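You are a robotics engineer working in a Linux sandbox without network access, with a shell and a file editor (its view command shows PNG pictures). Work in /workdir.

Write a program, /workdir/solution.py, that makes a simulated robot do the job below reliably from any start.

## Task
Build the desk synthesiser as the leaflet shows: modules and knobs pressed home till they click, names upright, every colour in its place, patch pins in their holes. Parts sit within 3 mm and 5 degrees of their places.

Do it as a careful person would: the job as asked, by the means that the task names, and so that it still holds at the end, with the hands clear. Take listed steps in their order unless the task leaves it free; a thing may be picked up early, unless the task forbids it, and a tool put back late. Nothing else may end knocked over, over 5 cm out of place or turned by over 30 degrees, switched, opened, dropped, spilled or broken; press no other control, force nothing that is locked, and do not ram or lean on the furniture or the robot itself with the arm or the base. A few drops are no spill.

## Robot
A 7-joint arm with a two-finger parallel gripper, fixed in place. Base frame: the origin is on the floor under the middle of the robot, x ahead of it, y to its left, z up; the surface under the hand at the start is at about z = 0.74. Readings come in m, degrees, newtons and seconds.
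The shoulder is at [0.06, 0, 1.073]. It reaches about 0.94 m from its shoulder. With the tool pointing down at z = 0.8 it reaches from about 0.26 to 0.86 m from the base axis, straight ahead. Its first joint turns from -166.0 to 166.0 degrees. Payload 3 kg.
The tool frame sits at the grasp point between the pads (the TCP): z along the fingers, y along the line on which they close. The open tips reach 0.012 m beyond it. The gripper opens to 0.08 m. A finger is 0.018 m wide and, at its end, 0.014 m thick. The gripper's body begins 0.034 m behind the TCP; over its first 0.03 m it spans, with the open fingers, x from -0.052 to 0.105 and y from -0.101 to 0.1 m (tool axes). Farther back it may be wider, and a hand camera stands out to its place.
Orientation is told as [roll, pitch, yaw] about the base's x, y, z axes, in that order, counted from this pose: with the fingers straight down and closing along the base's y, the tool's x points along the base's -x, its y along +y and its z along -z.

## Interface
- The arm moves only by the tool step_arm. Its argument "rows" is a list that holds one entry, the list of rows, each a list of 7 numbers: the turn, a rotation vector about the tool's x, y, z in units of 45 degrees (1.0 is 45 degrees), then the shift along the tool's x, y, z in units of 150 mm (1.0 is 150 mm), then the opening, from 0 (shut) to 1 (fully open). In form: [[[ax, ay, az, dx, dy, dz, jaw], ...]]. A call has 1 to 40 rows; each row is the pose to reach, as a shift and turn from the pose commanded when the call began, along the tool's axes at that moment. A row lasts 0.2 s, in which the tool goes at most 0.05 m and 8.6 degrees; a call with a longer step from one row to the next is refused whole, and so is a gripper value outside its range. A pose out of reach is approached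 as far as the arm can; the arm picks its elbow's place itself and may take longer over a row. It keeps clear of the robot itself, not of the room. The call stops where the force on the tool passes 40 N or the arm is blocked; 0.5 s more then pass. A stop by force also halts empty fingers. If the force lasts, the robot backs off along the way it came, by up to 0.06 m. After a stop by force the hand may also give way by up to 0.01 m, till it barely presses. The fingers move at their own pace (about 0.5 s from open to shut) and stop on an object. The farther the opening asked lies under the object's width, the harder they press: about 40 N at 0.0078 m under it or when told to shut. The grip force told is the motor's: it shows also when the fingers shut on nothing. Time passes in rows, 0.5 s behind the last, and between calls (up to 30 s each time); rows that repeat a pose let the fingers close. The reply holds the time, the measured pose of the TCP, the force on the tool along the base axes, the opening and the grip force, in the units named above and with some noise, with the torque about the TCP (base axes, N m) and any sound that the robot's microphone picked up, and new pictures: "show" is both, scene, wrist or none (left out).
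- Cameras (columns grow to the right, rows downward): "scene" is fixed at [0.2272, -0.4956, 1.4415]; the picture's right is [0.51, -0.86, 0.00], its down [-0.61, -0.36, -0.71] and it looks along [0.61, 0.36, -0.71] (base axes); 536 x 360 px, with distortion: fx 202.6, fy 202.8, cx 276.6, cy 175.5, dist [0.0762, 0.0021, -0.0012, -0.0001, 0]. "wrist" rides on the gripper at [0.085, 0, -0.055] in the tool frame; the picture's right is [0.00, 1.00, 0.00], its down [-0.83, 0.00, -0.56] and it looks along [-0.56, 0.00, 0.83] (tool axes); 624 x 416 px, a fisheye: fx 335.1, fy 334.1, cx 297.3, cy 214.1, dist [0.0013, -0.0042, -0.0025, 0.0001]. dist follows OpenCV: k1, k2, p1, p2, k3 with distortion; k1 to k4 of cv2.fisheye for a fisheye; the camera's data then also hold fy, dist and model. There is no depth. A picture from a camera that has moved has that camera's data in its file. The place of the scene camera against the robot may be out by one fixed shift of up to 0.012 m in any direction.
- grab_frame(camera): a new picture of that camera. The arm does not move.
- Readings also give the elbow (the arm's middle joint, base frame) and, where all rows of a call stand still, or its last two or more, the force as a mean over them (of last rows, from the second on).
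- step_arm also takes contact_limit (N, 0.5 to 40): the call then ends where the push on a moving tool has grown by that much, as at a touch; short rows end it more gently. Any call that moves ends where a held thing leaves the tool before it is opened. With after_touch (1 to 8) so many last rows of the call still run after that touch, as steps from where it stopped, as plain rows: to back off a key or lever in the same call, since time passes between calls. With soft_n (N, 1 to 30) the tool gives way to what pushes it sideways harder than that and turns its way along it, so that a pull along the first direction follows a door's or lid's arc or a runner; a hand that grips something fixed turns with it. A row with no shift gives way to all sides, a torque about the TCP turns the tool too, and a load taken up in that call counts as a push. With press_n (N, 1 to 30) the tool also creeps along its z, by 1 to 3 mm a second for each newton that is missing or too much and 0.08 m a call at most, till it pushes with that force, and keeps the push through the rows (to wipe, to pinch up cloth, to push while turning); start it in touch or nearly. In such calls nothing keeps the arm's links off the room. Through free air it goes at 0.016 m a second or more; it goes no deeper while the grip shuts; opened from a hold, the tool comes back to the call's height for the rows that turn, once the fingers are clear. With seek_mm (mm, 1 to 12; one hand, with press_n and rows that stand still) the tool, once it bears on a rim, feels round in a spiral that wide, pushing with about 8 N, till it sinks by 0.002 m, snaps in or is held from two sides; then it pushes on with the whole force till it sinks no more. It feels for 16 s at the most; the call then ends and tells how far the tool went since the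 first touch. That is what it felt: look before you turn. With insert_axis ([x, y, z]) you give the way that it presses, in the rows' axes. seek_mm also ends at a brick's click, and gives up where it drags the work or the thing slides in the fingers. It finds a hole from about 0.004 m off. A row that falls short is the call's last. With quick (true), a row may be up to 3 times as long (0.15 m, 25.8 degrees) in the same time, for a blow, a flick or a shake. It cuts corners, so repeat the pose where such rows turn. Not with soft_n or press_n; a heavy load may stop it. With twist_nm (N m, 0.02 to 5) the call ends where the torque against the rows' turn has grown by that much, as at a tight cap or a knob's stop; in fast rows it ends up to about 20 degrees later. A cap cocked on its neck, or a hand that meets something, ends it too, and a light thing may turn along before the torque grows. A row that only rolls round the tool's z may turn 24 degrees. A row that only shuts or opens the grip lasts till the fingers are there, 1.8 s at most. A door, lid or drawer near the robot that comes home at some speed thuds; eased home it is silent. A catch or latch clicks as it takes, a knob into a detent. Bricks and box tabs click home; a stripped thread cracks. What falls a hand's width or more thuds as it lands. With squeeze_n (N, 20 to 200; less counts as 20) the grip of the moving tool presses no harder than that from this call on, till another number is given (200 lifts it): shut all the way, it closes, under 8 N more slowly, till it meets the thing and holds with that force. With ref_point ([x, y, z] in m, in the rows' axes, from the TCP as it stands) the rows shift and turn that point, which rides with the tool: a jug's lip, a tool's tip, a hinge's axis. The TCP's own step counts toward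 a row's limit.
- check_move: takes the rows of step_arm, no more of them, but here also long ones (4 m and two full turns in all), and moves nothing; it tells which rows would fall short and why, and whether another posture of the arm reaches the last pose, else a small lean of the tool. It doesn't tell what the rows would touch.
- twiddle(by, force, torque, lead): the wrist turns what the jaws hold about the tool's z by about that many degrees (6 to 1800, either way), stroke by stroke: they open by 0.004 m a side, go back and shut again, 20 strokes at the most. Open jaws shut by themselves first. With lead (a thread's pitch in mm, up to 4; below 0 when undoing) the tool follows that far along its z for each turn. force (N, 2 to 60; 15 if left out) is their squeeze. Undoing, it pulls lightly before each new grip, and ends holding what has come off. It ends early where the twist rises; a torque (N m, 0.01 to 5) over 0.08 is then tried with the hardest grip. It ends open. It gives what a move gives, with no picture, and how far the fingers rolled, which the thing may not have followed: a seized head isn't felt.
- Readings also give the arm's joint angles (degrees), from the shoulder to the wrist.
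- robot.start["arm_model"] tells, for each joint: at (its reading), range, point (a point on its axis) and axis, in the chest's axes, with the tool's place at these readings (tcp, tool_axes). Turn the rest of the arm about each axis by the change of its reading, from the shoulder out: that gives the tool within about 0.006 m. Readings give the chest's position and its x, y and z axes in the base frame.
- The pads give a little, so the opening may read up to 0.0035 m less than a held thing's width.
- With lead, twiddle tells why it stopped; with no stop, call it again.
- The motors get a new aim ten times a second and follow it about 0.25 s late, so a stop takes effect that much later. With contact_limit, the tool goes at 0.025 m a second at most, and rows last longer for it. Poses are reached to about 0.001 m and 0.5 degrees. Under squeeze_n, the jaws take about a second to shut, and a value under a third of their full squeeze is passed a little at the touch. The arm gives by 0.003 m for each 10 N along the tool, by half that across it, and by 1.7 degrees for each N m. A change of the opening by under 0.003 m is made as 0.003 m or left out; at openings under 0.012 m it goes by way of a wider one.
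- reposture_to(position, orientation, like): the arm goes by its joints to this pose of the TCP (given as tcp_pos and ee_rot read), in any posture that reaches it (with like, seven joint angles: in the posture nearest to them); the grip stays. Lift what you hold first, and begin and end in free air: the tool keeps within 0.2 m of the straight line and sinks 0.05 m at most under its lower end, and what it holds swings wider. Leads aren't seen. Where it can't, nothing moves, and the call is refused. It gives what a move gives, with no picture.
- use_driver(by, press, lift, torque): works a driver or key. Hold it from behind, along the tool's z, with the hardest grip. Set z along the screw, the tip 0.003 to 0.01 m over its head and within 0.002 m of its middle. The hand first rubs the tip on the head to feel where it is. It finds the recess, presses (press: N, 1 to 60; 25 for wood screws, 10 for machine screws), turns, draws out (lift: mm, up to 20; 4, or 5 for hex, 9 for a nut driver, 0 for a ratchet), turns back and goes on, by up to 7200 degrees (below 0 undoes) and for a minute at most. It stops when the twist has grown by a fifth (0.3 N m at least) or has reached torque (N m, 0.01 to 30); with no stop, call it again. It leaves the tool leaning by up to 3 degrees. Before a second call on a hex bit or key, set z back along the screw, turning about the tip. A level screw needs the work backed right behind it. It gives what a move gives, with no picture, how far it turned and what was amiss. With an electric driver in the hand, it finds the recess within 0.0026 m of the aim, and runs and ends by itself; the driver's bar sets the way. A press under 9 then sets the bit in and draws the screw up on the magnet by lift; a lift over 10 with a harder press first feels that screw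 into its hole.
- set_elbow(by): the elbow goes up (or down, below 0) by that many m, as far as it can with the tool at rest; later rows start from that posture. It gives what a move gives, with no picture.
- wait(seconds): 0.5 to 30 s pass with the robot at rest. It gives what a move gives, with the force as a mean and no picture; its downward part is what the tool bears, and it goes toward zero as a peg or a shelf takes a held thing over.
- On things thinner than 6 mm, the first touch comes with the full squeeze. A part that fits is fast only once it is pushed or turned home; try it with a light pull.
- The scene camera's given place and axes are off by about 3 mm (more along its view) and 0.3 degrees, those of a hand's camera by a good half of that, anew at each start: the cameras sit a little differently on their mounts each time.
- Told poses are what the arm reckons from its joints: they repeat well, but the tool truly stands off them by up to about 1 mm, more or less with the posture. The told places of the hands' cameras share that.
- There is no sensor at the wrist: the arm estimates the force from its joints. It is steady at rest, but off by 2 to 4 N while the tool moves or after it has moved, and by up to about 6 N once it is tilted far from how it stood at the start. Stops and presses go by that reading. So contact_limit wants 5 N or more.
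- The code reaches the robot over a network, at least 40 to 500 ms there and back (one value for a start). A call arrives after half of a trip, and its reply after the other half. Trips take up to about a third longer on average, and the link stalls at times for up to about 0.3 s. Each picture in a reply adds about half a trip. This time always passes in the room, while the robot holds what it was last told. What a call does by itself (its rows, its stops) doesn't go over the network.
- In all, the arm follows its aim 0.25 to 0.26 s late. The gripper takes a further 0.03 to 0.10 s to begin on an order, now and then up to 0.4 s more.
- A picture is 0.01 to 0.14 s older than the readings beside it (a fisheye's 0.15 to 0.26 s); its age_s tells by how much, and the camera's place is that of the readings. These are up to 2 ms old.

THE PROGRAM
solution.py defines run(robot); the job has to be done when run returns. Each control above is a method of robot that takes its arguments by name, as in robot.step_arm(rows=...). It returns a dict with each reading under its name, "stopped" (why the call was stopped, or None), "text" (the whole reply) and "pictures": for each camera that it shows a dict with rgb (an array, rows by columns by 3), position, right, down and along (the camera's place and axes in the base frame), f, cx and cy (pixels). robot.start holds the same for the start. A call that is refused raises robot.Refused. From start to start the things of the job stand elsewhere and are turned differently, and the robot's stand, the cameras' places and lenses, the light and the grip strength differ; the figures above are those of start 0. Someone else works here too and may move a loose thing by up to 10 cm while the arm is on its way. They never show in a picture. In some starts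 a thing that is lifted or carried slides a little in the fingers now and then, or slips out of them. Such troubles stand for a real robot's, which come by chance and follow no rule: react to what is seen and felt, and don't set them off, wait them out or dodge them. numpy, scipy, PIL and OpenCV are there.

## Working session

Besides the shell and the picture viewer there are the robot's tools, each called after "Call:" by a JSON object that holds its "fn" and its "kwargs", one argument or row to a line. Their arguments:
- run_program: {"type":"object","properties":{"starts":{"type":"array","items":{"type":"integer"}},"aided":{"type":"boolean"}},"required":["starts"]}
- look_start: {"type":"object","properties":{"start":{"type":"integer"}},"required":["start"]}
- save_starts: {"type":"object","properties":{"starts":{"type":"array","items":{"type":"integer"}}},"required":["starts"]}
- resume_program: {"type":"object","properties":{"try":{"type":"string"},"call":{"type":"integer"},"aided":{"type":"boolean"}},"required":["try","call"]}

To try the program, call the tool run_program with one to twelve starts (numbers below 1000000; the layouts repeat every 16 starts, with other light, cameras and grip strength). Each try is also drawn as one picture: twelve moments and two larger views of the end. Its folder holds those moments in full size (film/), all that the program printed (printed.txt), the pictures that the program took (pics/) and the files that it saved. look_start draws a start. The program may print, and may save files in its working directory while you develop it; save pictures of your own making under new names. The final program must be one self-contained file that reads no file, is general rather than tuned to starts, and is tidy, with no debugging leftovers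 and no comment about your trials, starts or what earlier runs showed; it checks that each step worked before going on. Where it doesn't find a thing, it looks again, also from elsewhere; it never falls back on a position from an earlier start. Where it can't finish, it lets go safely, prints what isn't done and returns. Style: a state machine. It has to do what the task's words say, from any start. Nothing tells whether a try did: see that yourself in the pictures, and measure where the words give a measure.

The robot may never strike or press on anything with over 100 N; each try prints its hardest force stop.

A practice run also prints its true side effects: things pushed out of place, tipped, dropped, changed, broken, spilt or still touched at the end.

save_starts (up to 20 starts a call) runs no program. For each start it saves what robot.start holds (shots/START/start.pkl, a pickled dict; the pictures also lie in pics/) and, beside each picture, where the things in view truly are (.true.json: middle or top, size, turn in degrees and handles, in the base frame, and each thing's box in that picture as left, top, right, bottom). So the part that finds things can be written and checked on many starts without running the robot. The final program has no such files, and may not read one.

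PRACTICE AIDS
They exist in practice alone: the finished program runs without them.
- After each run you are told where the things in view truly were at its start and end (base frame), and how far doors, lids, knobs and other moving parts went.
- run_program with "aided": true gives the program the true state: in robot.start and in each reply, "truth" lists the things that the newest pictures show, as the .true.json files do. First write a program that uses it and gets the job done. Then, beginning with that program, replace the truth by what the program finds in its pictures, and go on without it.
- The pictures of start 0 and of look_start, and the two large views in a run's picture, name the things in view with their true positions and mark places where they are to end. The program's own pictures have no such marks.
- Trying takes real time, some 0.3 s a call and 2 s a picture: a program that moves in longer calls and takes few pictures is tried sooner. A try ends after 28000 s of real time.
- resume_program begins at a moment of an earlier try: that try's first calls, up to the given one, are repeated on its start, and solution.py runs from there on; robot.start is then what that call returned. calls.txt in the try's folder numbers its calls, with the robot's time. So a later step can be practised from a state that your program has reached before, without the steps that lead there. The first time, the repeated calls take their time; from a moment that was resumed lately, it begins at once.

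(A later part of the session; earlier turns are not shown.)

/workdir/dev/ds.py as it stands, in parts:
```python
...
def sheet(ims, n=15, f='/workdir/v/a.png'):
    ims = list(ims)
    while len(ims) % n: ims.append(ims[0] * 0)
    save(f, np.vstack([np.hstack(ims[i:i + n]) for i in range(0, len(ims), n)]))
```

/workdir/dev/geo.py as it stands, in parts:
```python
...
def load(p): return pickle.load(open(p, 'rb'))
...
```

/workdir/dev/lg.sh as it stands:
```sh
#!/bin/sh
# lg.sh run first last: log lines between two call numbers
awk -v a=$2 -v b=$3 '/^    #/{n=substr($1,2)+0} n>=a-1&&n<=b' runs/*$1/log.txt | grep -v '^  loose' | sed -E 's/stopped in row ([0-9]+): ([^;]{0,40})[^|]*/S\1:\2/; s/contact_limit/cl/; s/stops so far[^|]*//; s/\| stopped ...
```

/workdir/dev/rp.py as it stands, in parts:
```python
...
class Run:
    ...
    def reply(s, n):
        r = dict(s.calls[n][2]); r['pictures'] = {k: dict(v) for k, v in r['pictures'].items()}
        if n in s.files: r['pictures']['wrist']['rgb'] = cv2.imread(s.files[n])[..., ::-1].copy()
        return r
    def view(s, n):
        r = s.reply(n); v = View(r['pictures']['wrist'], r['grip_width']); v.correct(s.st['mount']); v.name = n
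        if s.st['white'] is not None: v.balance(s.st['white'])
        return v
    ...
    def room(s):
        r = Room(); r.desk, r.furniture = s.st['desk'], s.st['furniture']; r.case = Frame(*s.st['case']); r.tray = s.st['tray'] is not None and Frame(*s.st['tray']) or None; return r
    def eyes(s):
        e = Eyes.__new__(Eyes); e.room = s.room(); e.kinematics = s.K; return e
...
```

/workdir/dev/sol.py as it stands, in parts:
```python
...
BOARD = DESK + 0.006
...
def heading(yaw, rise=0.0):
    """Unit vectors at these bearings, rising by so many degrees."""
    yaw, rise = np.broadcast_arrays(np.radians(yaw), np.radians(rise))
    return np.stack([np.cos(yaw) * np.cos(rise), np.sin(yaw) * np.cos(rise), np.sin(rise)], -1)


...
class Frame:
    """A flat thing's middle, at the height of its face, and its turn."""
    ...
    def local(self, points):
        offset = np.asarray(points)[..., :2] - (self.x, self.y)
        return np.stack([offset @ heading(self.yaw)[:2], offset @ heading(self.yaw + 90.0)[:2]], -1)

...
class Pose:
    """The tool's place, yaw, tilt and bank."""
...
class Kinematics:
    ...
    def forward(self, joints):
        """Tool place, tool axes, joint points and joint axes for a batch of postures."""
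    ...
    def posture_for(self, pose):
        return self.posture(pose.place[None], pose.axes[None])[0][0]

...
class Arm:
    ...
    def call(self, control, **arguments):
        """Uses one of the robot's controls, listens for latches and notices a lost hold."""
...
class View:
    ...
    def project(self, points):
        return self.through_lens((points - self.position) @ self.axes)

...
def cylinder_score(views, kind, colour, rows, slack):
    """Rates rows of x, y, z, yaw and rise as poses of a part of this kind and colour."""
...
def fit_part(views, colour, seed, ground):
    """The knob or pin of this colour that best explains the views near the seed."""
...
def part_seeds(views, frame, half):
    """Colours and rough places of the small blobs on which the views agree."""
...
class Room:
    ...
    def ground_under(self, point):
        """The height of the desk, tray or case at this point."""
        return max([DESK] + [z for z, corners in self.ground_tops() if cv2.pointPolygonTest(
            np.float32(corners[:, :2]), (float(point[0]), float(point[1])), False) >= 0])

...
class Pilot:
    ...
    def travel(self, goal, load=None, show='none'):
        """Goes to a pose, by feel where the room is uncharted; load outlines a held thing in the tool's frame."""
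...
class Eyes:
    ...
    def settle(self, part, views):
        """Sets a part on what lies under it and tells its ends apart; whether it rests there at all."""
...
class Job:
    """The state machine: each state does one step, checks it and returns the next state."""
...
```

```bash
cd /workdir; sh dev/lg.sh 020_start48 405 450 190; grep -n "stopped\|force" runs/020_start48/log.txt | grep -v contact_limit | cut -c1-200
```

```text
    #404 step n26  PIC t1036 [0.8094, 0.2598, 0.8905] F[-1.0, -1.4, -1.4] w0.08  
    #405 repo n0  t1038 [0.8101, 0.2601, 0.8904] F[-0.4, -0.7, -1.8] w0.08  
    #406 step n1  PIC t1039 [0.8099, 0.26, 0.89] F[-0.4, -0.7, -1.4] w0.08  
    #407 step n4  PIC t1040 [0.7223, 0.1919, 0.8894] F[1.8, 0.7, -1.7] w0.08  
  part yellow pin [0.7811 0.2076 0.752 ] ax[-0.81  0.59  0.  ] q0.69 f0
plan [yellow pin in D4 try 1]
  grasp [0.7798 0.2154 0.7617] yaw 405 tilt 0 bank 0 open 0.043 c[ 0.0046 -0.0064  0.0097] lean -90 v1.45 -> None
grip [yellow pin in D4 try 1]
    #408 step n15  t1046 [0.78, 0.2155, 0.7811] F[0.9, -0.1, 0.1] w0.043  
    #409 step n4 cl=8.0 t1048 [0.78, 0.2153, 0.7626] F[-0.1, 0.5, 2.1] w0.043  
    #410 step n3  t1049 [0.7799, 0.2151, 0.7624] F[-0.1, 0.7, 1.4] w0.0  
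    #411 step n2  t1051 [0.78, 0.2151, 0.7624] F[-0.1, 0.8, 1.4] w0.0428  
    #412 step n3  t1052 [0.7796, 0.2153, 0.7911] F[0.6, 0.8, 0.2] w0.0428  
inspect [yellow pin in D4 try 1]
    #413 step n14  PIC t1056 [0.808, 0.2617, 0.8834] F[-0.7, -2.0, -0.3] w0.0798  
    #414 step n4  PIC t1057 [0.7243, 0.1895, 0.8824] F[0.1, -0.5, -0.7] w0.0798  
  part yellow pin [0.7811 0.2076 0.752 ] ax[-0.81  0.59  0.  ] q0.69 f1
choose [yellow pin in D4 try 2]
  part yellow pin [0.7811 0.2076 0.752 ] ax[-0.81  0.59  0.  ] q0.69 f1
search_again [yellow pin in D4 try 2]
    #415 step n4  PIC t1060 [0.7232, 0.1298, 0.9296] F[0.8, 0.8, -0.8] w0.0798  
    #416 step n5  PIC t1061 [0.6539, 0.0129, 0.9295] F[-0.1, 0.2, -2.6] w0.0798  
  tray [  0.7085   0.0921   0.749  315.0147]
choose [yellow pin in D4 try 2]
  part yellow pin [0.7759 0.1888 0.767 ] ax[-0.71  0.71  0.  ] q0.53 f0
inspect [yellow pin in D4 try 2]
    #417 step n8  PIC t1064 [0.8121, 0.2362, 0.8967] F[0.3, 0.8, -1.7] w0.0798  
    #418 step n4  PIC t1066 [0.7164, 0.1816, 0.8977] F[-0.2, 0.2, -1.1] w0.0798  
  part yellow pin [0.7759 0.1888 0.767 ] ax[-0.71  0.71  0.  ] q0.53 f0
choose [yellow pin in D4 try 3]
  part yellow pin [0.7759 0.1888 0.767 ] ax[-0.71  0.71  0.  ] q0.53 f0
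search_again [yellow pin in D4 try 3]
    #419 step n31  PIC t1074 [0.6652, 0.1087, 0.9288] F[0.6, -0.3, -0.6] w0.0798  
    #420 repo n0  t1076 [0.6647, 0.1078, 0.9298] F[-1.3, 0.3, 0.3] w0.0798  
    #421 step n1  PIC t1077 [0.6646, 0.1079, 0.9295] F[-1.3, 0.5, 0.3] w0.0798  
    #422 step n5  PIC t1079 [0.7954, 0.0731, 0.9289] F[-0.3, 1.5, -0.7] w0.0798  
    #423 step n40  t1088 [0.5956, 0.1258, 0.9299] F[-0.3, 0.0, -0.8] w0.0798  
    #424 step n11  PIC t1091 [0.8427, 0.2813, 0.9293] F[0.6, 0.4, -0.4] w0.0798  
    #425 repo n0  t1093 [0.8415, 0.2821, 0.9296] F[-0.2, 1.5, -0.7] w0.0798  
    #426 step n1  PIC t1094 [0.842, 0.2829, 0.9296] F[-0.3, 1.3, -1.0] w0.0798  
    #427 step n5  PIC t1096 [0.8056, 0.152, 0.9294] F[-1.2, 2.1, 1.0] w0.0798  
    #428 step n38  PIC t1105 [0.5589, 0.0035, 0.9297] F[0.2, 1.3, -0.7] w0.0798  
    #429 repo n0  t1107 [0.559, 0.0016, 0.9297] F[-0.3, 0.3, -0.5] w0.0798  
    #430 step n1  PIC t1108 [0.5591, 0.0017, 0.9296] F[-0.2, 0.3, -0.5] w0.0798  
    #431 step n5  PIC t1110 [0.6889, -0.0324, 0.9288] F[-1.4, 1.0, -1.0] w0.0798  
    #432 step n8  PIC t1113 [0.6307, 0.2293, 0.93] F[-0.4, -0.4, -0.3] w0.0798  
    #433 step n5  PIC t1115 [0.7614, 0.2643, 0.9283] F[0.1, 0.6, 0.3] w0.0798  
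    #434 step n8  PIC t1118 [0.5084, 0.1513, 0.9287] F[-0.6, 0.8, -0.5] w0.0798  
    #435 step n5  PIC t1119 [0.64, 0.1156, 0.9286] F[-2.1, 0.5, -0.2] w0.0798  
    #436 step n5  PIC t1122 [0.5603, 0.2256, 0.9211] F[-0.7, 0.0, 1.3] w0.0798  
    #437 step n5  PIC t1124 [0.6899, 0.1901, 0.9204] F[0.0, 0.7, -0.8] w0.0798  
    #438 step n40  t1134 [0.1536, 0.7258, 0.9204] F[0.5, 0.7, -0.2] w0.0798  
    #439 step n5  PIC t1136 [0.1021, 0.7804, 0.9205] F[-0.1, 0.7, -0.2] w0.0798  
    #440 repo n0  t1138 [0.0731, 0.7405, 0.8808] F[-1.2, -3.4, 1.8] w0.08 the force on the tool passed its limit at 59 N (the readings are from after the stop); the commanded pose is now the
    #441 step n1  PIC t1139 [0.0728, 0.74, 0.8805] F[-2.0, -5.2, 0.4] w0.08  
    #442 step n5  PIC t1140 [0.0907, 0.7296, 0.8881] F[-1.0, -0.5, -1.2] w0.0796 S3:the force on the tool passed its limit a
  !! Hindered('the hand was stopped on its way')
back_off [yellow pin in D4 try 3]
    #443 step n4  t1142 [0.0904, 0.7295, 0.9279] F[-0.2, 0.2, -0.1] w0.0798  
give_up_part [yellow pin in D4 try 4]
choose [yellow pin in D4 try 4]
  part yellow pin [0.7759 0.1888 0.767 ] ax[-0.71  0.71  0.  ] q0.53 f1
search_again [yellow pin in D4 try 4]
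    #444 step n40  PIC t1150 [0.6286, 0.0523, 0.93] F[0.0, -0.4, 0.2] w0.0798  
    #445 repo n0  t1153 [0.6308, 0.0533, 0.93] F[-1.4, -0.7, -0.6] w0.0798  
    #446 step n1  PIC t1154 [0.6306, 0.0534, 0.9298] F[-1.3, -0.5, -0.7] w0.0798  
    #447 step n5  PIC t1156 [0.7464, 0.1221, 0.929] F[-0.3, -1.5, -0.6] w0.0798  
    #448 step n35  PIC t1164 [0.8055, 0.2763, 0.9297] F[0.1, -0.9, 0.0] w0.0798  
    #449 repo n0  t1166 [0.8056, 0.2755, 0.9295] F[-0.3, 0.3, -0.3] w0.0798  
    #450 step n1  PIC t1166 [0.8056, 0.2754, 0.9293] F[-0.4, 0.4, -0.3] w0.0798  
76:    #41 step n3 press_n=10.0 seek_mm=5 t158 [0.5817, 0.4419, 0.8051] F[0.2, 1.7, 0.0] w0.0086 stopped in row 3: it sank and bears again, or is held from two sides; the commanded pose is now the mea
149:    #71 step n3 press_n=10.0 seek_mm=5 t239 [0.5456, 0.4145, 0.7993] F[-1.1, 0.0, 0.3] w0.0087 stopped in row 3: it sank and bears again, or is held from two sides; the commanded pose is now the m
176:    #87 step n3 press_n=10.0 seek_mm=5 t282 [0.5092, 0.3862, 0.7975] F[-0.5, -0.7, -0.7] w0.0087 stopped in row 3: it sank and bears again, or is held from two sides; the commanded pose is now the
199:    #99 step n17  t313 [0.2547, 0.4906, 0.8299] F[-0.1, 0.3, -0.2] w0.0 stopped in row 5: the held thing left the tool; the commanded pose is now the measured one stopped in row 5: the held thing 
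242:    #114 step n3 press_n=10.0 seek_mm=5 t347 [0.472, 0.3589, 0.7986] F[1.0, -1.2, 1.4] w0.0087 stopped in row 3: it sank and bears again, or is held from two sides; the commanded pose is now the m
310:    #144 step n3 press_n=10.0 seek_mm=5 t418 [0.4363, 0.3304, 0.7977] F[-0.2, -0.9, 1.9] w0.0087 stopped in row 3: it sank and bears again, or is held from two sides; the commanded pose is now the
311:    #145 step n6 press_n=28.0 t419 [0.436, 0.3299, 0.7949] F[0.2, 0.7, 0.6] w0.0087 stopped in row 5: the force on the tool passed its limit at 40 N (the readings are from after the stop); the com
336:    #159 step n3 press_n=10.0 seek_mm=5 t452 [0.6021, 0.4167, 0.8028] F[-1.7, -0.1, 0.3] w0.0152 stopped in row 3: it sank and bears again, or is held from two sides; the commanded pose is now the
337:    #160 step n6 press_n=28.0 t453 [0.6036, 0.4164, 0.798] F[-2.1, -0.1, 0.2] w0.0153 stopped in row 4: the force on the tool passed its limit at 40 N (the readings are from after the stop); the c
360:    #172 step n3 press_n=10.0 seek_mm=5 t485 [0.5618, 0.4702, 0.8002] F[-1.5, 1.0, 0.6] w0.0153 stopped in row 3: it sank and bears again, or is held from two sides; the commanded pose is now the 
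361:    #173 step n6 press_n=28.0 t486 [0.5627, 0.47, 0.7961] F[-2.3, -0.8, 0.2] w0.0153 stopped in row 4: the force on the tool passed its limit at 40 N (the readings are from after the stop); the co
446:    #212 step n3 press_n=10.0 seek_mm=5 t567 [0.5249, 0.4413, 0.8037] F[-0.2, -0.1, -0.8] w0.0148 stopped in row 3: it sank and bears again, or is held from two sides; the commanded pose is now th
473:    #228 step n3 press_n=10.0 seek_mm=5 t598 [0.5303, 0.3605, 0.8006] F[0.3, 0.7, -0.4] w0.0148 stopped in row 3: it sank and bears again, or is held from two sides; the commanded pose is now the 
534:    #257 step n3 press_n=10.0 seek_mm=5 t668 [0.4806, 0.4166, 0.7972] F[-1.0, 0.2, 1.5] w0.0148 stopped in row 3: it sank and bears again, or is held from two sides; the commanded pose is now the 
626:    #296 step n3 press_n=10.0 seek_mm=5 t766 [0.4916, 0.3275, 0.8034] F[-0.3, 1.2, 0.4] w0.0148 stopped in row 3: it sank and bears again, or is held from two sides; the commanded pose is now the 
653:    #312 step n3 press_n=10.0 seek_mm=5 t799 [0.4524, 0.3863, 0.8009] F[-0.5, 0.1, -0.6] w0.0149 stopped in row 3: it sank and bears again, or is held from two sides; the commanded pose is now the
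678:    #326 step n3 press_n=10.0 seek_mm=5 t831 [0.4566, 0.3048, 0.8035] F[0.4, -0.1, -0.8] w0.0152 stopped in row 3: it sank and bears again, or is held from two sides; the commanded pose is now the
802:    #399 step n3 press_n=10.0 seek_mm=5 t1017 [0.3706, 0.3178, 0.7984] F[-0.6, 0.3, -1.3] w0.0108 stopped in row 3: it sank and bears again, or is held from two sides; the commanded pose is now th
869:    #440 repo n0  t1138 [0.0731, 0.7405, 0.8808] F[-1.2, -3.4, 1.8] w0.08 the force on the tool passed its limit at 59 N (the readings are from after the stop); the commanded pose is now the measu
871:    #442 step n5  PIC t1140 [0.0907, 0.7296, 0.8881] F[-1.0, -0.5, -1.2] w0.0796 stopped in row 3: the force on the tool passed its limit at 40 N (the readings are from after the stop); the comman
872:  !! Hindered('the hand was stopped on its way')
```

View /workdir/runs/020_start48/film.png

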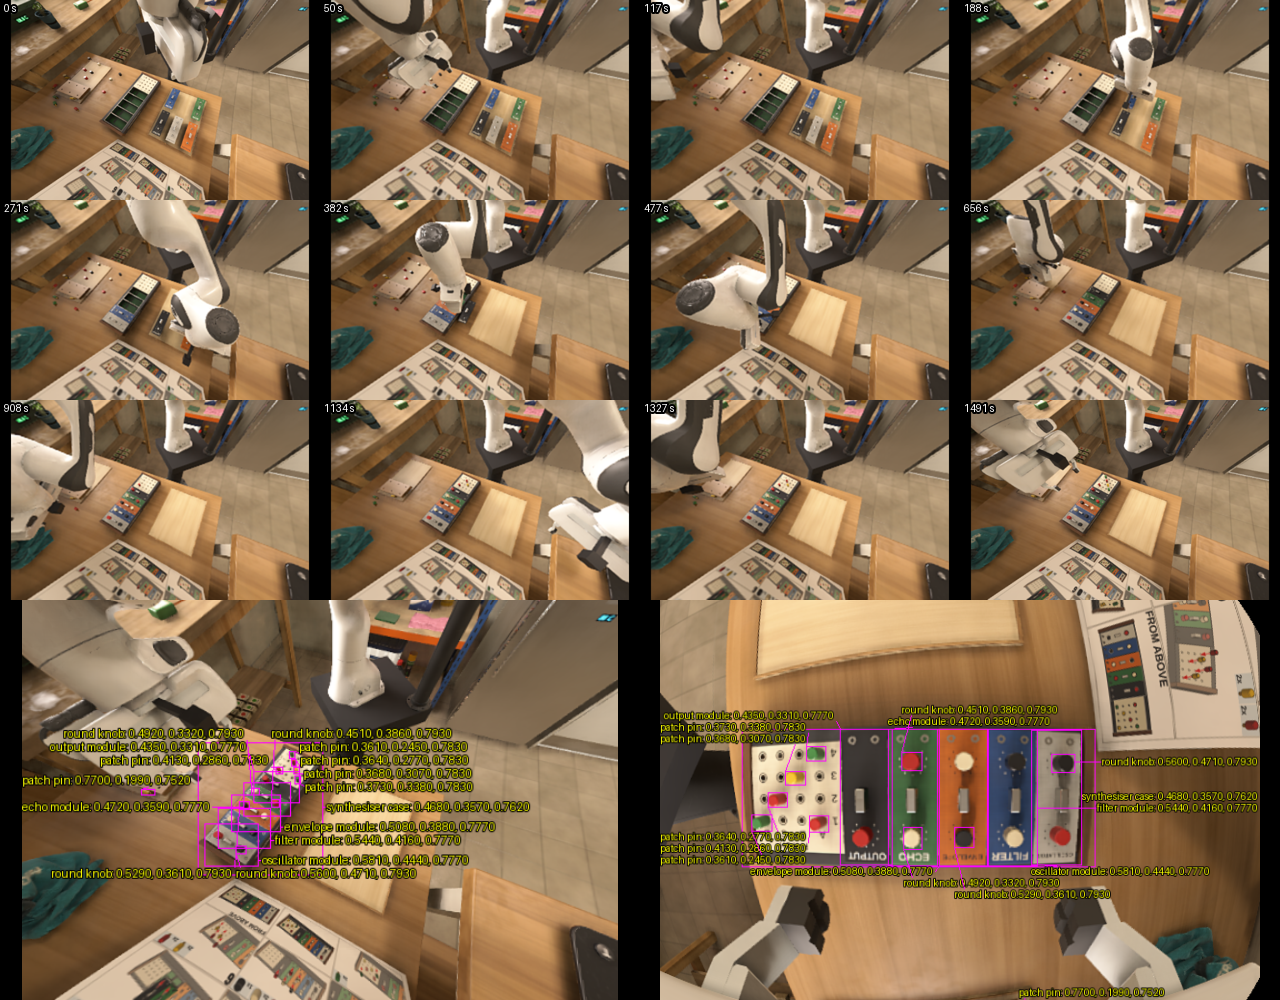

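```bash
cd /workdir/dev; cat > t1.py <<'EOF'
from rp import *
R=Run('020_start48')
for n in (437,438,439,440): print(n,R.calls[n][2]['joint angles'],R.calls[n][2]['ee_rot'],R.calls[n][1].get('like') and np.round(R.calls[n][1]['like']))
import collections
ds=[]
for d in glob.glob('/workdir/runs/020_*'):
    C=pickle.load(open(d+'/calls.pkl','rb'))
    for i,c in enumerate(C):
        if c[0]=='reposture_to' and not isinstance(c[2],str): ds.append((round(np.abs(np.array(c[1]['like'])-C[i-1][2]['joint angles']).max()),round(C[i-1][2]['tcp_pos'][2],2)))
print(sorted(ds))
c=np.array([.775,.203,.752])
ims=[]
for n in (406,407,413,414,417,418):
    v=R.view(n); u=np.round(v.project(c)).astype(int); ims.append(cv2.resize(np.pad(v.rgb,((60,60),(60,60),(0,0)))[u[1]:u[1]+120,u[0]:u[0]+120],(360,360),interpolation=cv2.INTER_CUBIC))
    print(n,[ (t['centre'],t.get('yaw')) for t in R.calls[n][2]['truth'] if 'pin' in t['name'] and abs(t['centre'][1]-.2)<.03])
ims+= [cv2.resize(R.view(n).rgb,(540,360))[:,90:450] for n in (439,441,442)]
sheet(ims,3)
EOF
OMP_NUM_THREADS=1 python3 t1.py
```

```text
437 [-0.6, 25.8, 15.3, 111.5, 31.1, 34.5, 93.0] [0.2, 26.9, -104.9] None
438 [52.2, 50.7, 49.4, 84.9, -70.2, 69.0, -73.1] [0.2, 27.2, -165.0] None
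439 [54.6, 56.4, 51.3, 79.9, -75.2, 57.6, -98.6] [-0.4, 27.1, -134.9] None
440 [90.4, 42.6, 1.8, 86.8, -29.3, 44.4, -116.9] [7.5, 19.9, -130.1] [  98.   43.  -11.   84.  -20.   36. -120.]
[(29, 0.88), (29, 0.88), (29, 0.89), (29, 0.89), (29, 0.92), (29, 0.92), (29, 0.94), (29, 0.95), (30, 0.88), (30, 0.89), (30, 0.92), (30, 0.94), (30, 1.14), (30, 1.14), (31, 0.94), (31, 0.94), (31, 1.14), (31, 1.14), (32, 0.88), (32, 0.92), (32, 0.94), (32, 0.94), (32, 0.94), (32, 0.95), (32, 0.95), (32, 1.14), (32, 1.14), (33, 0.88), (33, 0.91), (33, 0.93), (33, 1.14), (33, 1.14), (33, 1.14), (34, 0.89), (34, 0.92), (34, 0.94), (35, 0.88), (35, 0.88), (35, 0.93), (35, 0.94), (36, 0.88), (36, 0.89), (36, 0.94), (36, 1.14), (37, 0.88), (37, 0.88), (37, 0.92), (37, 1.14), (38, 0.88), (38, 0.92), (38, 0.94), (39, 0.88), (39, 0.93), (39, 0.94), (40, 0.94), (41, 0.88), (41, 0.95), (41, 1.14), (42, 0.92), (42, 0.92), (42, 0.94), (42, 1.14), (43, 0.88), (43, 0.92), (44, 0.94), (44, 0.94), (44, 0.95), (45, 0.88), (45, 0.92), (47, 0.92), (48, 0.92), (48, 0.93), (48, 1.14), (50, 0.95), (51, 0.92), (51, 0.94), (51, 0.95), (52, 0.92), (52, 0.93), (53, 0.92), (53, 0.95), (56, 0.92), (56, 0.94), (57, 0.94), (57, 0.95), (58, 0.93), (59, 0.94), (59, 0.94), (63, 0.92), (64, 0.93), (64, 0.94), (67, 0.94), (97, 0.94), (97, 0.94), (102, 0.94), (120, 0.94), (126, 0.94), (127, 0.94), (130, 0.94), (132, 0.94), (143, 0.94)]
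406 [([0.774, 0.211, 0.752], 59.0), ([0.861, 0.208, 0.746], 16.0)]
407 [([0.774, 0.211, 0.752], 59.0), ([0.861, 0.208, 0.746], 16.0)]
413 [([0.77, 0.199, 0.752], 47.0), ([0.861, 0.208, 0.746], 16.0)]
414 [([0.77, 0.199, 0.752], 47.0), ([0.861, 0.208, 0.746], 16.0)]
417 [([0.77, 0.199, 0.752], 47.0), ([0.861, 0.208, 0.746], 16.0)]
418 [([0.77, 0.199, 0.752], 47.0), ([0.861, 0.208, 0.746], 16.0)]
```

View /workdir/v/a.png

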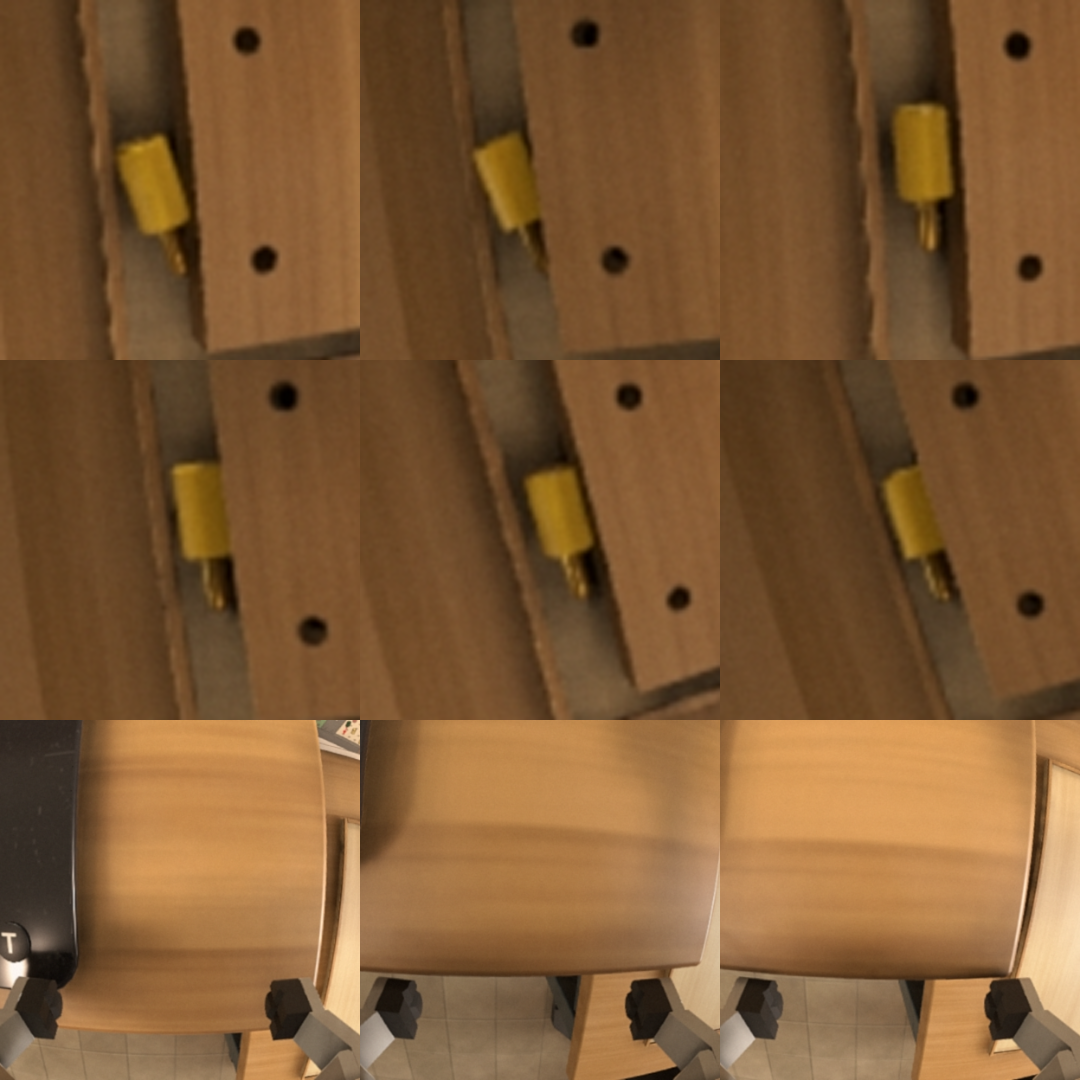

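```bash
cd /workdir/dev; cat > t1.py <<'EOF'
from rp import *
import sol
R=Run('020_start48'); e=R.eyes(); room=e.room
true=np.array([.77,.199,.752])-0.0065*heading(137.)
print(true,room.tray.local(true))
for pair in ((406,407),(413,414),(415,416),(417,418),(421,422)):
    V=[R.view(n) for n in pair]; fr=Frame(.7811,.2076,.752,0)
    for c,s in part_seeds(V,fr,np.array([.08,.08])):
        if c=='yellow':
            for g in (room.ground_under(s),BOARD):
                p=fit_part(V,c,s,g); print(pair,s,g,p.centre,p.axis,round(p.quality,2),room.tray.local(p.centre),e.settle(p,V))
    print('  true score',cylinder_score(V,'pin','yellow',np.array([[*true,137,0]]),0))
EOF
OMP_NUM_THREADS=1 python3 t1.py
```

```text
[0.7748 0.1946 0.752 ] [-0.0255  0.1193]
(406, 407) [0.8551 0.1736 0.748 ] 0.74 [0.8521 0.1737 0.7516] [0. 0. 1.] 0.36 [0.0439 0.1592] True
(406, 407) [0.8551 0.1736 0.748 ] 0.746 [0.852  0.1737 0.7526] [0. 0. 1.] 0.35 [0.0438 0.1592] True
(406, 407) [0.7831 0.2056 0.756 ] 0.746 [0.7812 0.2075 0.7532] [-0.8101  0.5838 -0.0543] 0.69 [-0.0301  0.1331] True
(406, 407) [0.7831 0.2056 0.756 ] 0.746 [0.7812 0.2075 0.7532] [-0.8101  0.5838 -0.0543] 0.69 [-0.0301  0.1331] True
(406, 407) [0.8611 0.2156 0.748 ] 0.74 [0.8594 0.2166 0.7467] [0. 0. 1.] 0.38 [0.0188 0.1947] True
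(406, 407) [0.8611 0.2156 0.748 ] 0.746 [0.8598 0.2168 0.744 ] [0. 0. 1.] 0.37 [0.0189 0.1952] True
  true score [0.0858]
(413, 414) [0.8551 0.1736 0.748 ] 0.74 [0.8526 0.1735 0.7512] [0. 0. 1.] 0.36 [0.0444 0.1595] True
(413, 414) [0.8551 0.1736 0.748 ] 0.746 [0.8526 0.1734 0.7516] [0. 0. 1.] 0.35 [0.0445 0.1594] True
(413, 414) [0.7771 0.1936 0.756 ] 0.761 [0.7758 0.1943 0.756 ] [-0.6758  0.7191 -0.1619] 0.64 [-0.0246  0.1199] False
(413, 414) [0.7771 0.1936 0.756 ] 0.746 [0.7759 0.1946 0.7546] [-0.7138  0.6899 -0.1203] 0.68 [-0.0247  0.1201] False
(413, 414) [0.8611 0.2156 0.748 ] 0.74 [0.8601 0.2167 0.7488] [0. 0. 1.] 0.36 [0.0192 0.1953] True
(413, 414) [0.8611 0.2156 0.748 ] 0.746 [0.8598 0.2168 0.7519] [0. 0. 1.] 0.34 [0.0189 0.1952] True
  true score [0.5519]
(415, 416) [0.8531 0.1716 0.748 ] 0.74 [0.8538 0.1726 0.7537] [0. 0. 1.] 0.35 [0.0459 0.1597] True
(415, 416) [0.8531 0.1716 0.748 ] 0.746 [0.8526 0.1712 0.7566] [0. 0. 1.] 0.37 [0.046  0.1578] False
(415, 416) [0.7771 0.1936 0.756 ] 0.761 [0.7763 0.1901 0.7646] [-0.7071  0.7071 -0.0021] 0.53 [-0.0212  0.1173] True
(415, 416) [0.7771 0.1936 0.756 ] 0.746 [0.7766 0.1945 0.7514] [-0.7321  0.6798 -0.043 ] 0.54 [-0.0242  0.1206] False
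(415, 416) [0.8611 0.2136 0.748 ] 0.74 [0.8635 0.2001 0.745 ] [-0.4399  0.8928 -0.0974] 0.33 [0.0333 0.186 ] True
(415, 416) [0.8611 0.2136 0.748 ] 0.746 [0.8605 0.2064 0.7503] [-0.3604  0.9319 -0.0417] 0.31 [0.0267 0.1883] True
  true score [0.424]
(417, 418) [0.8531 0.1736 0.748 ] 0.74 [0.8553 0.1767 0.7505] [0. 0. 1.] 0.37 [0.044  0.1636] True
(417, 418) [0.8531 0.1736 0.748 ] 0.746 [0.8511 0.1741 0.7536] [0. 0. 1.] 0.36 [0.043  0.1588] True
(417, 418) [0.7751 0.1956 0.756 ] 0.761 [0.7757 0.1944 0.7558] [-0.6685  0.7348 -0.115 ] 0.64 [-0.0248  0.1198] False
(417, 418) [0.7751 0.1956 0.756 ] 0.746 [0.7757 0.1944 0.7552] [-0.6667  0.7357 -0.1195] 0.67 [-0.0248  0.1199] False
(417, 418) [0.8611 0.2156 0.748 ] 0.74 [0.8596 0.2169 0.745 ] [0. 0. 1.] 0.37 [0.0187 0.1951] True
(417, 418) [0.8611 0.2156 0.748 ] 0.746 [0.8598 0.2169 0.7443] [0. 0. 1.] 0.36 [0.0188 0.1952] True
  true score [0.5576]
(421, 422) [0.8551 0.1736 0.748 ] 0.74 [0.8551 0.1746 0.7503] [0. 0. 1.] 0.35 [0.0454 0.162 ] True
(421, 422) [0.8551 0.1736 0.748 ] 0.746 [0.8537 0.1741 0.7537] [0. 0. 1.] 0.34 [0.0448 0.1607] True
(421, 422) [0.7751 0.1956 0.756 ] 0.761 [0.7756 0.1958 0.7553] [-0.7241  0.6892  0.0266] 0.62 [-0.0258  0.1208] False
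(421, 422) [0.7751 0.1956 0.756 ] 0.746 [0.7759 0.1959 0.7542] [-0.7203  0.6935  0.0112] 0.65 [-0.0257  0.1211] False
(421, 422) [0.8611 0.2176 0.748 ] 0.74 [0.8622 0.2128 0.7463] [ 0.1306  0.9914 -0.0106] 0.3 [0.0234 0.1941] True
(421, 422) [0.8611 0.2176 0.748 ] 0.746 [0.8609 0.2129 0.7519] [-0.0265  0.9793 -0.2008] 0.3 [0.0225 0.1932] True
  true score [0.5064]
```

```bash
cd /workdir; grep -n "lower knob of the oscillator" runs/020_start53/log.txt | head -70 | cut -c1-70 | paste - - - ; sh dev/lg.sh 020_start53 146 172 170
```

```text
279:inspect [lower knob of the oscillator module try 0]	283:plan [lower knob of the oscillator module try 1]	285:grip [lower knob of the oscillator module try 1]
290:insert [lower knob of the oscillator module try 1]	294:after_slip [lower knob of the oscillator module try 1]	316:choose [lower knob of the oscillator module try 1]
318:inspect [lower knob of the oscillator module try 1]	322:plan [lower knob of the oscillator module try 2]	324:grip [lower knob of the oscillator module try 2]
329:set_down [lower knob of the oscillator module try 2]	334:inspect [lower knob of the oscillator module try 2]	338:plan [lower knob of the oscillator module try 3]
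340:grip [lower knob of the oscillator module try 3]	345:set_down [lower knob of the oscillator module try 3]	350:inspect [lower knob of the oscillator module try 3]
354:plan [lower knob of the oscillator module try 4]	356:grip [lower knob of the oscillator module try 4]	361:set_down [lower knob of the oscillator module try 4]
366:inspect [lower knob of the oscillator module try 4]	370:plan [lower knob of the oscillator module try 5]	372:grip [lower knob of the oscillator module try 5]
377:set_down [lower knob of the oscillator module try 5]	382:inspect [lower knob of the oscillator module try 5]	386:plan [lower knob of the oscillator module try 6]
388:grip [lower knob of the oscillator module try 6]	393:set_down [lower knob of the oscillator module try 6]	398:inspect [lower knob of the oscillator module try 6]
402:plan [lower knob of the oscillator module try 7]	404:grip [lower knob of the oscillator module try 7]	409:set_down [lower knob of the oscillator module try 7]
414:inspect [lower knob of the oscillator module try 7]	418:plan [lower knob of the oscillator module try 8]	420:grip [lower knob of the oscillator module try 8]
425:set_down [lower knob of the oscillator module try 8]	430:inspect [lower knob of the oscillator module try 8]	434:plan [lower knob of the oscillator module try 9]
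436:grip [lower knob of the oscillator module try 9]	441:set_down [lower knob of the oscillator module try 9]	446:inspect [lower knob of the oscillator module try 9]
450:plan [lower knob of the oscillator module try 10]	452:grip [lower knob of the oscillator module try 10]	457:set_down [lower knob of the oscillator module try 10]
462:inspect [lower knob of the oscillator module try 10]	466:plan [lower knob of the oscillator module try 11]	468:grip [lower knob of the oscillator module try 11]
473:set_down [lower knob of the oscillator module try 11]	478:inspect [lower knob of the oscillator module try 11]	482:plan [lower knob of the oscillator module try 12]
484:grip [lower knob of the oscillator module try 12]	489:set_down [lower knob of the oscillator module try 12]	494:inspect [lower knob of the oscillator module try 12]
498:plan [lower knob of the oscillator module try 13]	500:grip [lower knob of the oscillator module try 13]	505:set_down [lower knob of the oscillator module try 13]
510:inspect [lower knob of the oscillator module try 13]	514:plan [lower knob of the oscillator module try 14]	516:grip [lower knob of the oscillator module try 14]
521:set_down [lower knob of the oscillator module try 14]	526:choose [lower knob of the oscillator module try 14]	
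    #145 step n5 cl=8.0 t478 [0.6531, 0.0589, 0.7615] F[0.7, 1.3, 1.1] w0.0265  
    #146 step n3  t480 [0.6532, 0.059, 0.7618] F[0.1, 1.8, 1.6] w0.0149  
    #147 step n2  t481 [0.6534, 0.0588, 0.78] F[-0.1, -0.5, -2.3] w0.0149  
insert [lower knob of the oscillator module try 1]
    #148 step n11  t484 [0.4609, 0.201, 0.8168] F[-0.3, -0.5, 0.1] w0.0279  
    #149 step n4  t486 [0.4609, 0.2012, 0.8169] F[-0.2, -0.6, -0.3] w0.0  
  !! Slipped()
after_slip [lower knob of the oscillator module try 1]
    #150 step n4  t488 [0.4609, 0.2013, 0.8571] F[0.1, 0.3, -2.6] w0.0  
    #151 step n8  t490 [0.461, 0.2019, 0.8573] F[0.3, 0.3, -3.3] w0.0  
    #152 step n5  PIC t492 [0.5259, 0.0902, 0.9198] F[0.2, 1.9, -1.8] w0.08  
    #153 repo n0  t494 [0.527, 0.0907, 0.9204] F[-0.9, 1.3, -2.0] w0.08  
    #154 step n1  PIC t495 [0.527, 0.0907, 0.9202] F[-0.9, 1.9, -1.9] w0.08  
    #155 step n5  PIC t497 [0.5407, 0.2252, 0.9205] F[0.2, 1.3, -0.9] w0.08  
  tray [  0.7068   0.093    0.749  314.8643]
choose [lower knob of the oscillator module try 1]
  part black knob [0.6908 0.021  0.7545] ax[-0. -0. -1.] q0.69 f0
inspect [lower knob of the oscillator module try 1]
    #156 step n9  PIC t502 [0.7092, -0.0362, 0.886] F[-1.9, 0.7, -0.8] w0.08  
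    #157 step n4  PIC t505 [0.7202, 0.073, 0.8864] F[-0.6, 1.8, -2.2] w0.08  
  part black knob [0.6907 0.0221 0.7545] ax[-0. -0. -1.] q0.68 f0
plan [lower knob of the oscillator module try 2]
  grasp [0.6907 0.0221 0.762 ] yaw 120 tilt 0 bank 0 open 0.026 c[0.     0.     0.0075] lean -0 v2.56 -> None
grip [lower knob of the oscillator module try 2]
    #158 step n21  t514 [0.6899, 0.0226, 0.7814] F[0.3, 2.4, -1.0] w0.0265  
    #159 step n4 cl=8.0 t515 [0.6917, 0.0229, 0.7619] F[0.0, 3.0, 0.3] w0.0265  
    #160 step n3  t517 [0.6914, 0.0229, 0.7615] F[-0.1, 1.4, -0.6] w0.0153  
    #161 step n2  t518 [0.6913, 0.0228, 0.7798] F[0.2, 1.7, -3.5] w0.0153  
set_down [lower knob of the oscillator module try 2]
    #162 step n22  t524 [0.6078, 0.0509, 0.774] F[1.1, 1.1, -2.6] w0.0153  
    #163 step n3 cl=8.0 t525 [0.6084, 0.0511, 0.7624] F[0.3, 0.9, 0.0] w0.0153  
    #164 step n2  t526 [0.6082, 0.0509, 0.7623] F[0.3, 0.8, 0.1] w0.0233  
    #165 step n3  t528 [0.6084, 0.0506, 0.7975] F[-1.4, 1.1, -3.4] w0.0233  
inspect [lower knob of the oscillator module try 2]
    #166 step n6  PIC t530 [0.6313, -0.0044, 0.8853] F[0.7, 2.3, -2.5] w0.0798  
    #167 step n4  PIC t532 [0.6308, 0.1057, 0.8843] F[0.7, 0.8, -2.0] w0.0798  
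  part black knob [0.6076 0.0519 0.7545] ax[-0. -0. -1.] q0.70 f0
plan [lower knob of the oscillator module try 3]
  grasp [0.6076 0.0519 0.762 ] yaw 0 tilt 0 bank 0 open 0.026 c[0.     0.     0.0075] lean -0 v2.56 -> None
grip [lower knob of the oscillator module try 3]
    #168 step n7  t536 [0.6075, 0.0517, 0.7818] F[-0.6, 0.3, 0.4] w0.0265  
    #169 step n4 cl=8.0 t538 [0.6075, 0.0514, 0.7625] F[0.8, 1.1, -0.6] w0.0265  
    #170 step n3  t540 [0.6074, 0.0514, 0.7625] F[0.8, 1.1, -0.6] w0.0153  
    #171 step n2  t541 [0.6073, 0.0516, 0.7801] F[2.4, -0.7, -3.2] w0.0153  
set_down [lower knob of the oscillator module try 3]
    #172 step n7  t543 [0.6075, 0.0505, 0.7756] F[-0.5, 1.4, -0.8] w0.0153  
```

```bash
cd /workdir/dev; cat > el_tail.py <<'EOF'


def run(robot):
    job = Job(robot); arm = job.arm; K = job.kinematics
    for az, r, dy, tilt in ((0,.6,90,27),(60,.6,-120,27),(-20,.75,100,27),(70,.7,170,40),(0,.45,-100,0),(50,.5,120,-8),(-30,.55,-140,27),(40,.8,140,27),(0,.6,0,27)):
        pose = Pose(np.append(K.shoulder[:2], 1.1) + r*heading(az), az+dy, tilt)
        try: job.pilot.travel(pose)
        except Hindered as e: print('H', e); continue
        a = np.degrees(arm.joints).round(); t = arm.reply['clock']; e0 = arm.reply['elbow'][2]; p0 = arm.place
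        want = K.posture_for(pose); ez = K.forward(want[None])[2][0,3,2]
        try: arm.call(robot.set_elbow, by=0.3)
        except Hindered as e: print('H', e); continue
        print(a.astype(int).tolist(), np.degrees(arm.joints).round().astype(int).tolist(), np.degrees(want).round().astype(int).tolist(), f"e{e0:.3f}>{arm.reply['elbow'][2]:.3f}/{ez:.3f} t{arm.reply['clock']-t:.1f} d{np.linalg.norm(arm.place-p0):.4f}")
    print([l for l in arm.reply['text'].split('\n')][-4:])
EOF
cat sol.py el_tail.py > ../solution.py
```

```text
(no output)
```

Call:
{"fn": "run_program", "kwargs": {
  "starts": [48],
  "aided": true
}}

```text
start 48: the program ran to its end; ended at 65 s after 19 calls; force stops 0; side effects: none; picture: runs/021_start48/film.png
truly, at the start (base frame, m): synthesiser case middle [0.468, 0.357, 0.762], turned -142.0 degrees; patch pin middle [0.766, 0.284, 0.746], turned 30.0 degrees; patch pin middle [0.868, 0.085, 0.746], turned -34.0 degrees; patch pin middle [0.798, 0.046, 0.749], turned 24.0 degrees; patch pin middle [0.774, 0.211, 0.752], turned 59.0 degrees; patch pin middle [0.859, 0.167, 0.746], turned -140.0 degrees; patch pin middle [0.861, 0.208, 0.746], turned 16.0 degrees; oscillator module middle [0.324, 0.59, 0.769], turned -48.0 degrees; filter module middle [0.264, 0.434, 0.769], turned -48.0 degrees; envelope module middle [0.274, 0.646, 0.769], turned -48.0 degrees; echo module middle [0.163, 0.544, 0.769], turned -48.0 degrees; output module middle [0.375, 0.535, 0.769], turned -48.0 degrees; round knob middle [0.624, 0.225, 0.748], turned 118.0 degrees; round knob middle [0.668, 0.053, 0.754], turned 45.0 degrees; round knob middle [0.616, 0.001, 0.754], turned -123.0 degrees; round knob middle [0.507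, 0.128, 0.748], turned 110.0 degrees
truly, at the end (base frame, m): synthesiser case middle [0.468, 0.357, 0.762], turned -142.0 degrees; patch pin middle [0.766, 0.284, 0.746], turned 30.0 degrees; patch pin middle [0.868, 0.085, 0.746], turned -34.0 degrees; patch pin middle [0.798, 0.046, 0.749], turned 24.0 degrees; patch pin middle [0.774, 0.211, 0.752], turned 59.0 degrees; patch pin middle [0.859, 0.167, 0.746], turned -140.0 degrees; patch pin middle [0.861, 0.208, 0.746], turned 16.0 degrees; oscillator module middle [0.324, 0.59, 0.769], turned -48.0 degrees; filter module middle [0.264, 0.434, 0.769], turned -48.0 degrees; envelope module middle [0.274, 0.646, 0.769], turned -48.0 degrees; echo module middle [0.163, 0.544, 0.769], turned -48.0 degrees; output module middle [0.375, 0.535, 0.769], turned -48.0 degrees; round knob middle [0.624, 0.225, 0.748], turned 118.0 degrees; round knob middle [0.668, 0.053, 0.754], turned 45.0 degrees; round knob middle [0.616, 0.001, 0.754], turned -123.0 degrees; round knob middle [0.507, 0.128, 0.748], turned 110.0 degrees
[30, 11, -24, 103, -24, 72, -75] [30, 10, -24, 104, -24, 72, -75] [15, 10, -8, 103, -27, 73, -73] e1.370>1.370/1.370 t1.0 d0.0000
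[61, 2, -7, 116, 31, 54, 98] [61, 2, -7, 116, 31, 54, 98] [47, 3, 7, 115, 30, 54, 98] e1.385>1.385/1.385 t0.9 d0.0006
[4, 41, -29, 62, -9, 77, -96] [-6, 38, -11, 62, -20, 78, -91] [-8, 38, -9, 63, -22, 78, -91] e1.265>1.270/1.272 t1.3 d0.0002
[43, 12, 28, 114, -34, 18, -143] [43, 12, 28, 114, -34, 18, -143] [75, 11, -6, 115, -19, 15, -154] e1.366>1.366/1.366 t0.9 d0.0004
[2, -18, -1, 133, -1, 65, 101] [2, -18, -1, 133, -1, 65, 101] [0, -18, 0, 134, 0, 64, 100] e1.399>1.399/1.399 t0.9 d0.0002
[59, -7, -11, 121, 6, 70, -124] [59, -7, -11, 122, 6, 70, -124] [46, -7, 2, 122, 7, 70, -125] e1.397>1.397/1.397 t1.0 d0.0002
[49, -44, -75, 130, -37, 45, -197] [43, -32, -71, 132, -20, 39, -208] [31, -20, -61, 132, 0, 37, -209] e1.316>1.355/1.383 t1.3 d0.0003
[61, 39, -27, 69, -2, 55, -136] [48, 36, -7, 69, -17, 56, -130] [48, 37, -7, 68, -17, 56, -130] e1.273>1.278/1.277 t1.4 d0.0005
[26, 34, -38, 71, 15, 109, -10] [21, 32, -30, 71, 12, 108, -8] [0, 28, 0, 72, 0, 107, 0] e1.300>1.305/1.312 t1.2 d0.0006
['elbow: [0.2859, 0.0428, 1.3048]', 'out of reach, approached as far as the arm can: row 1', 'chest position: [0.0001, -0.0, 1.073]', 'chest axes: [[1.0, 0.0, 0.0], [0.0, 1.0, 0.0], [0.0, 0.0, 1.0]]']
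```

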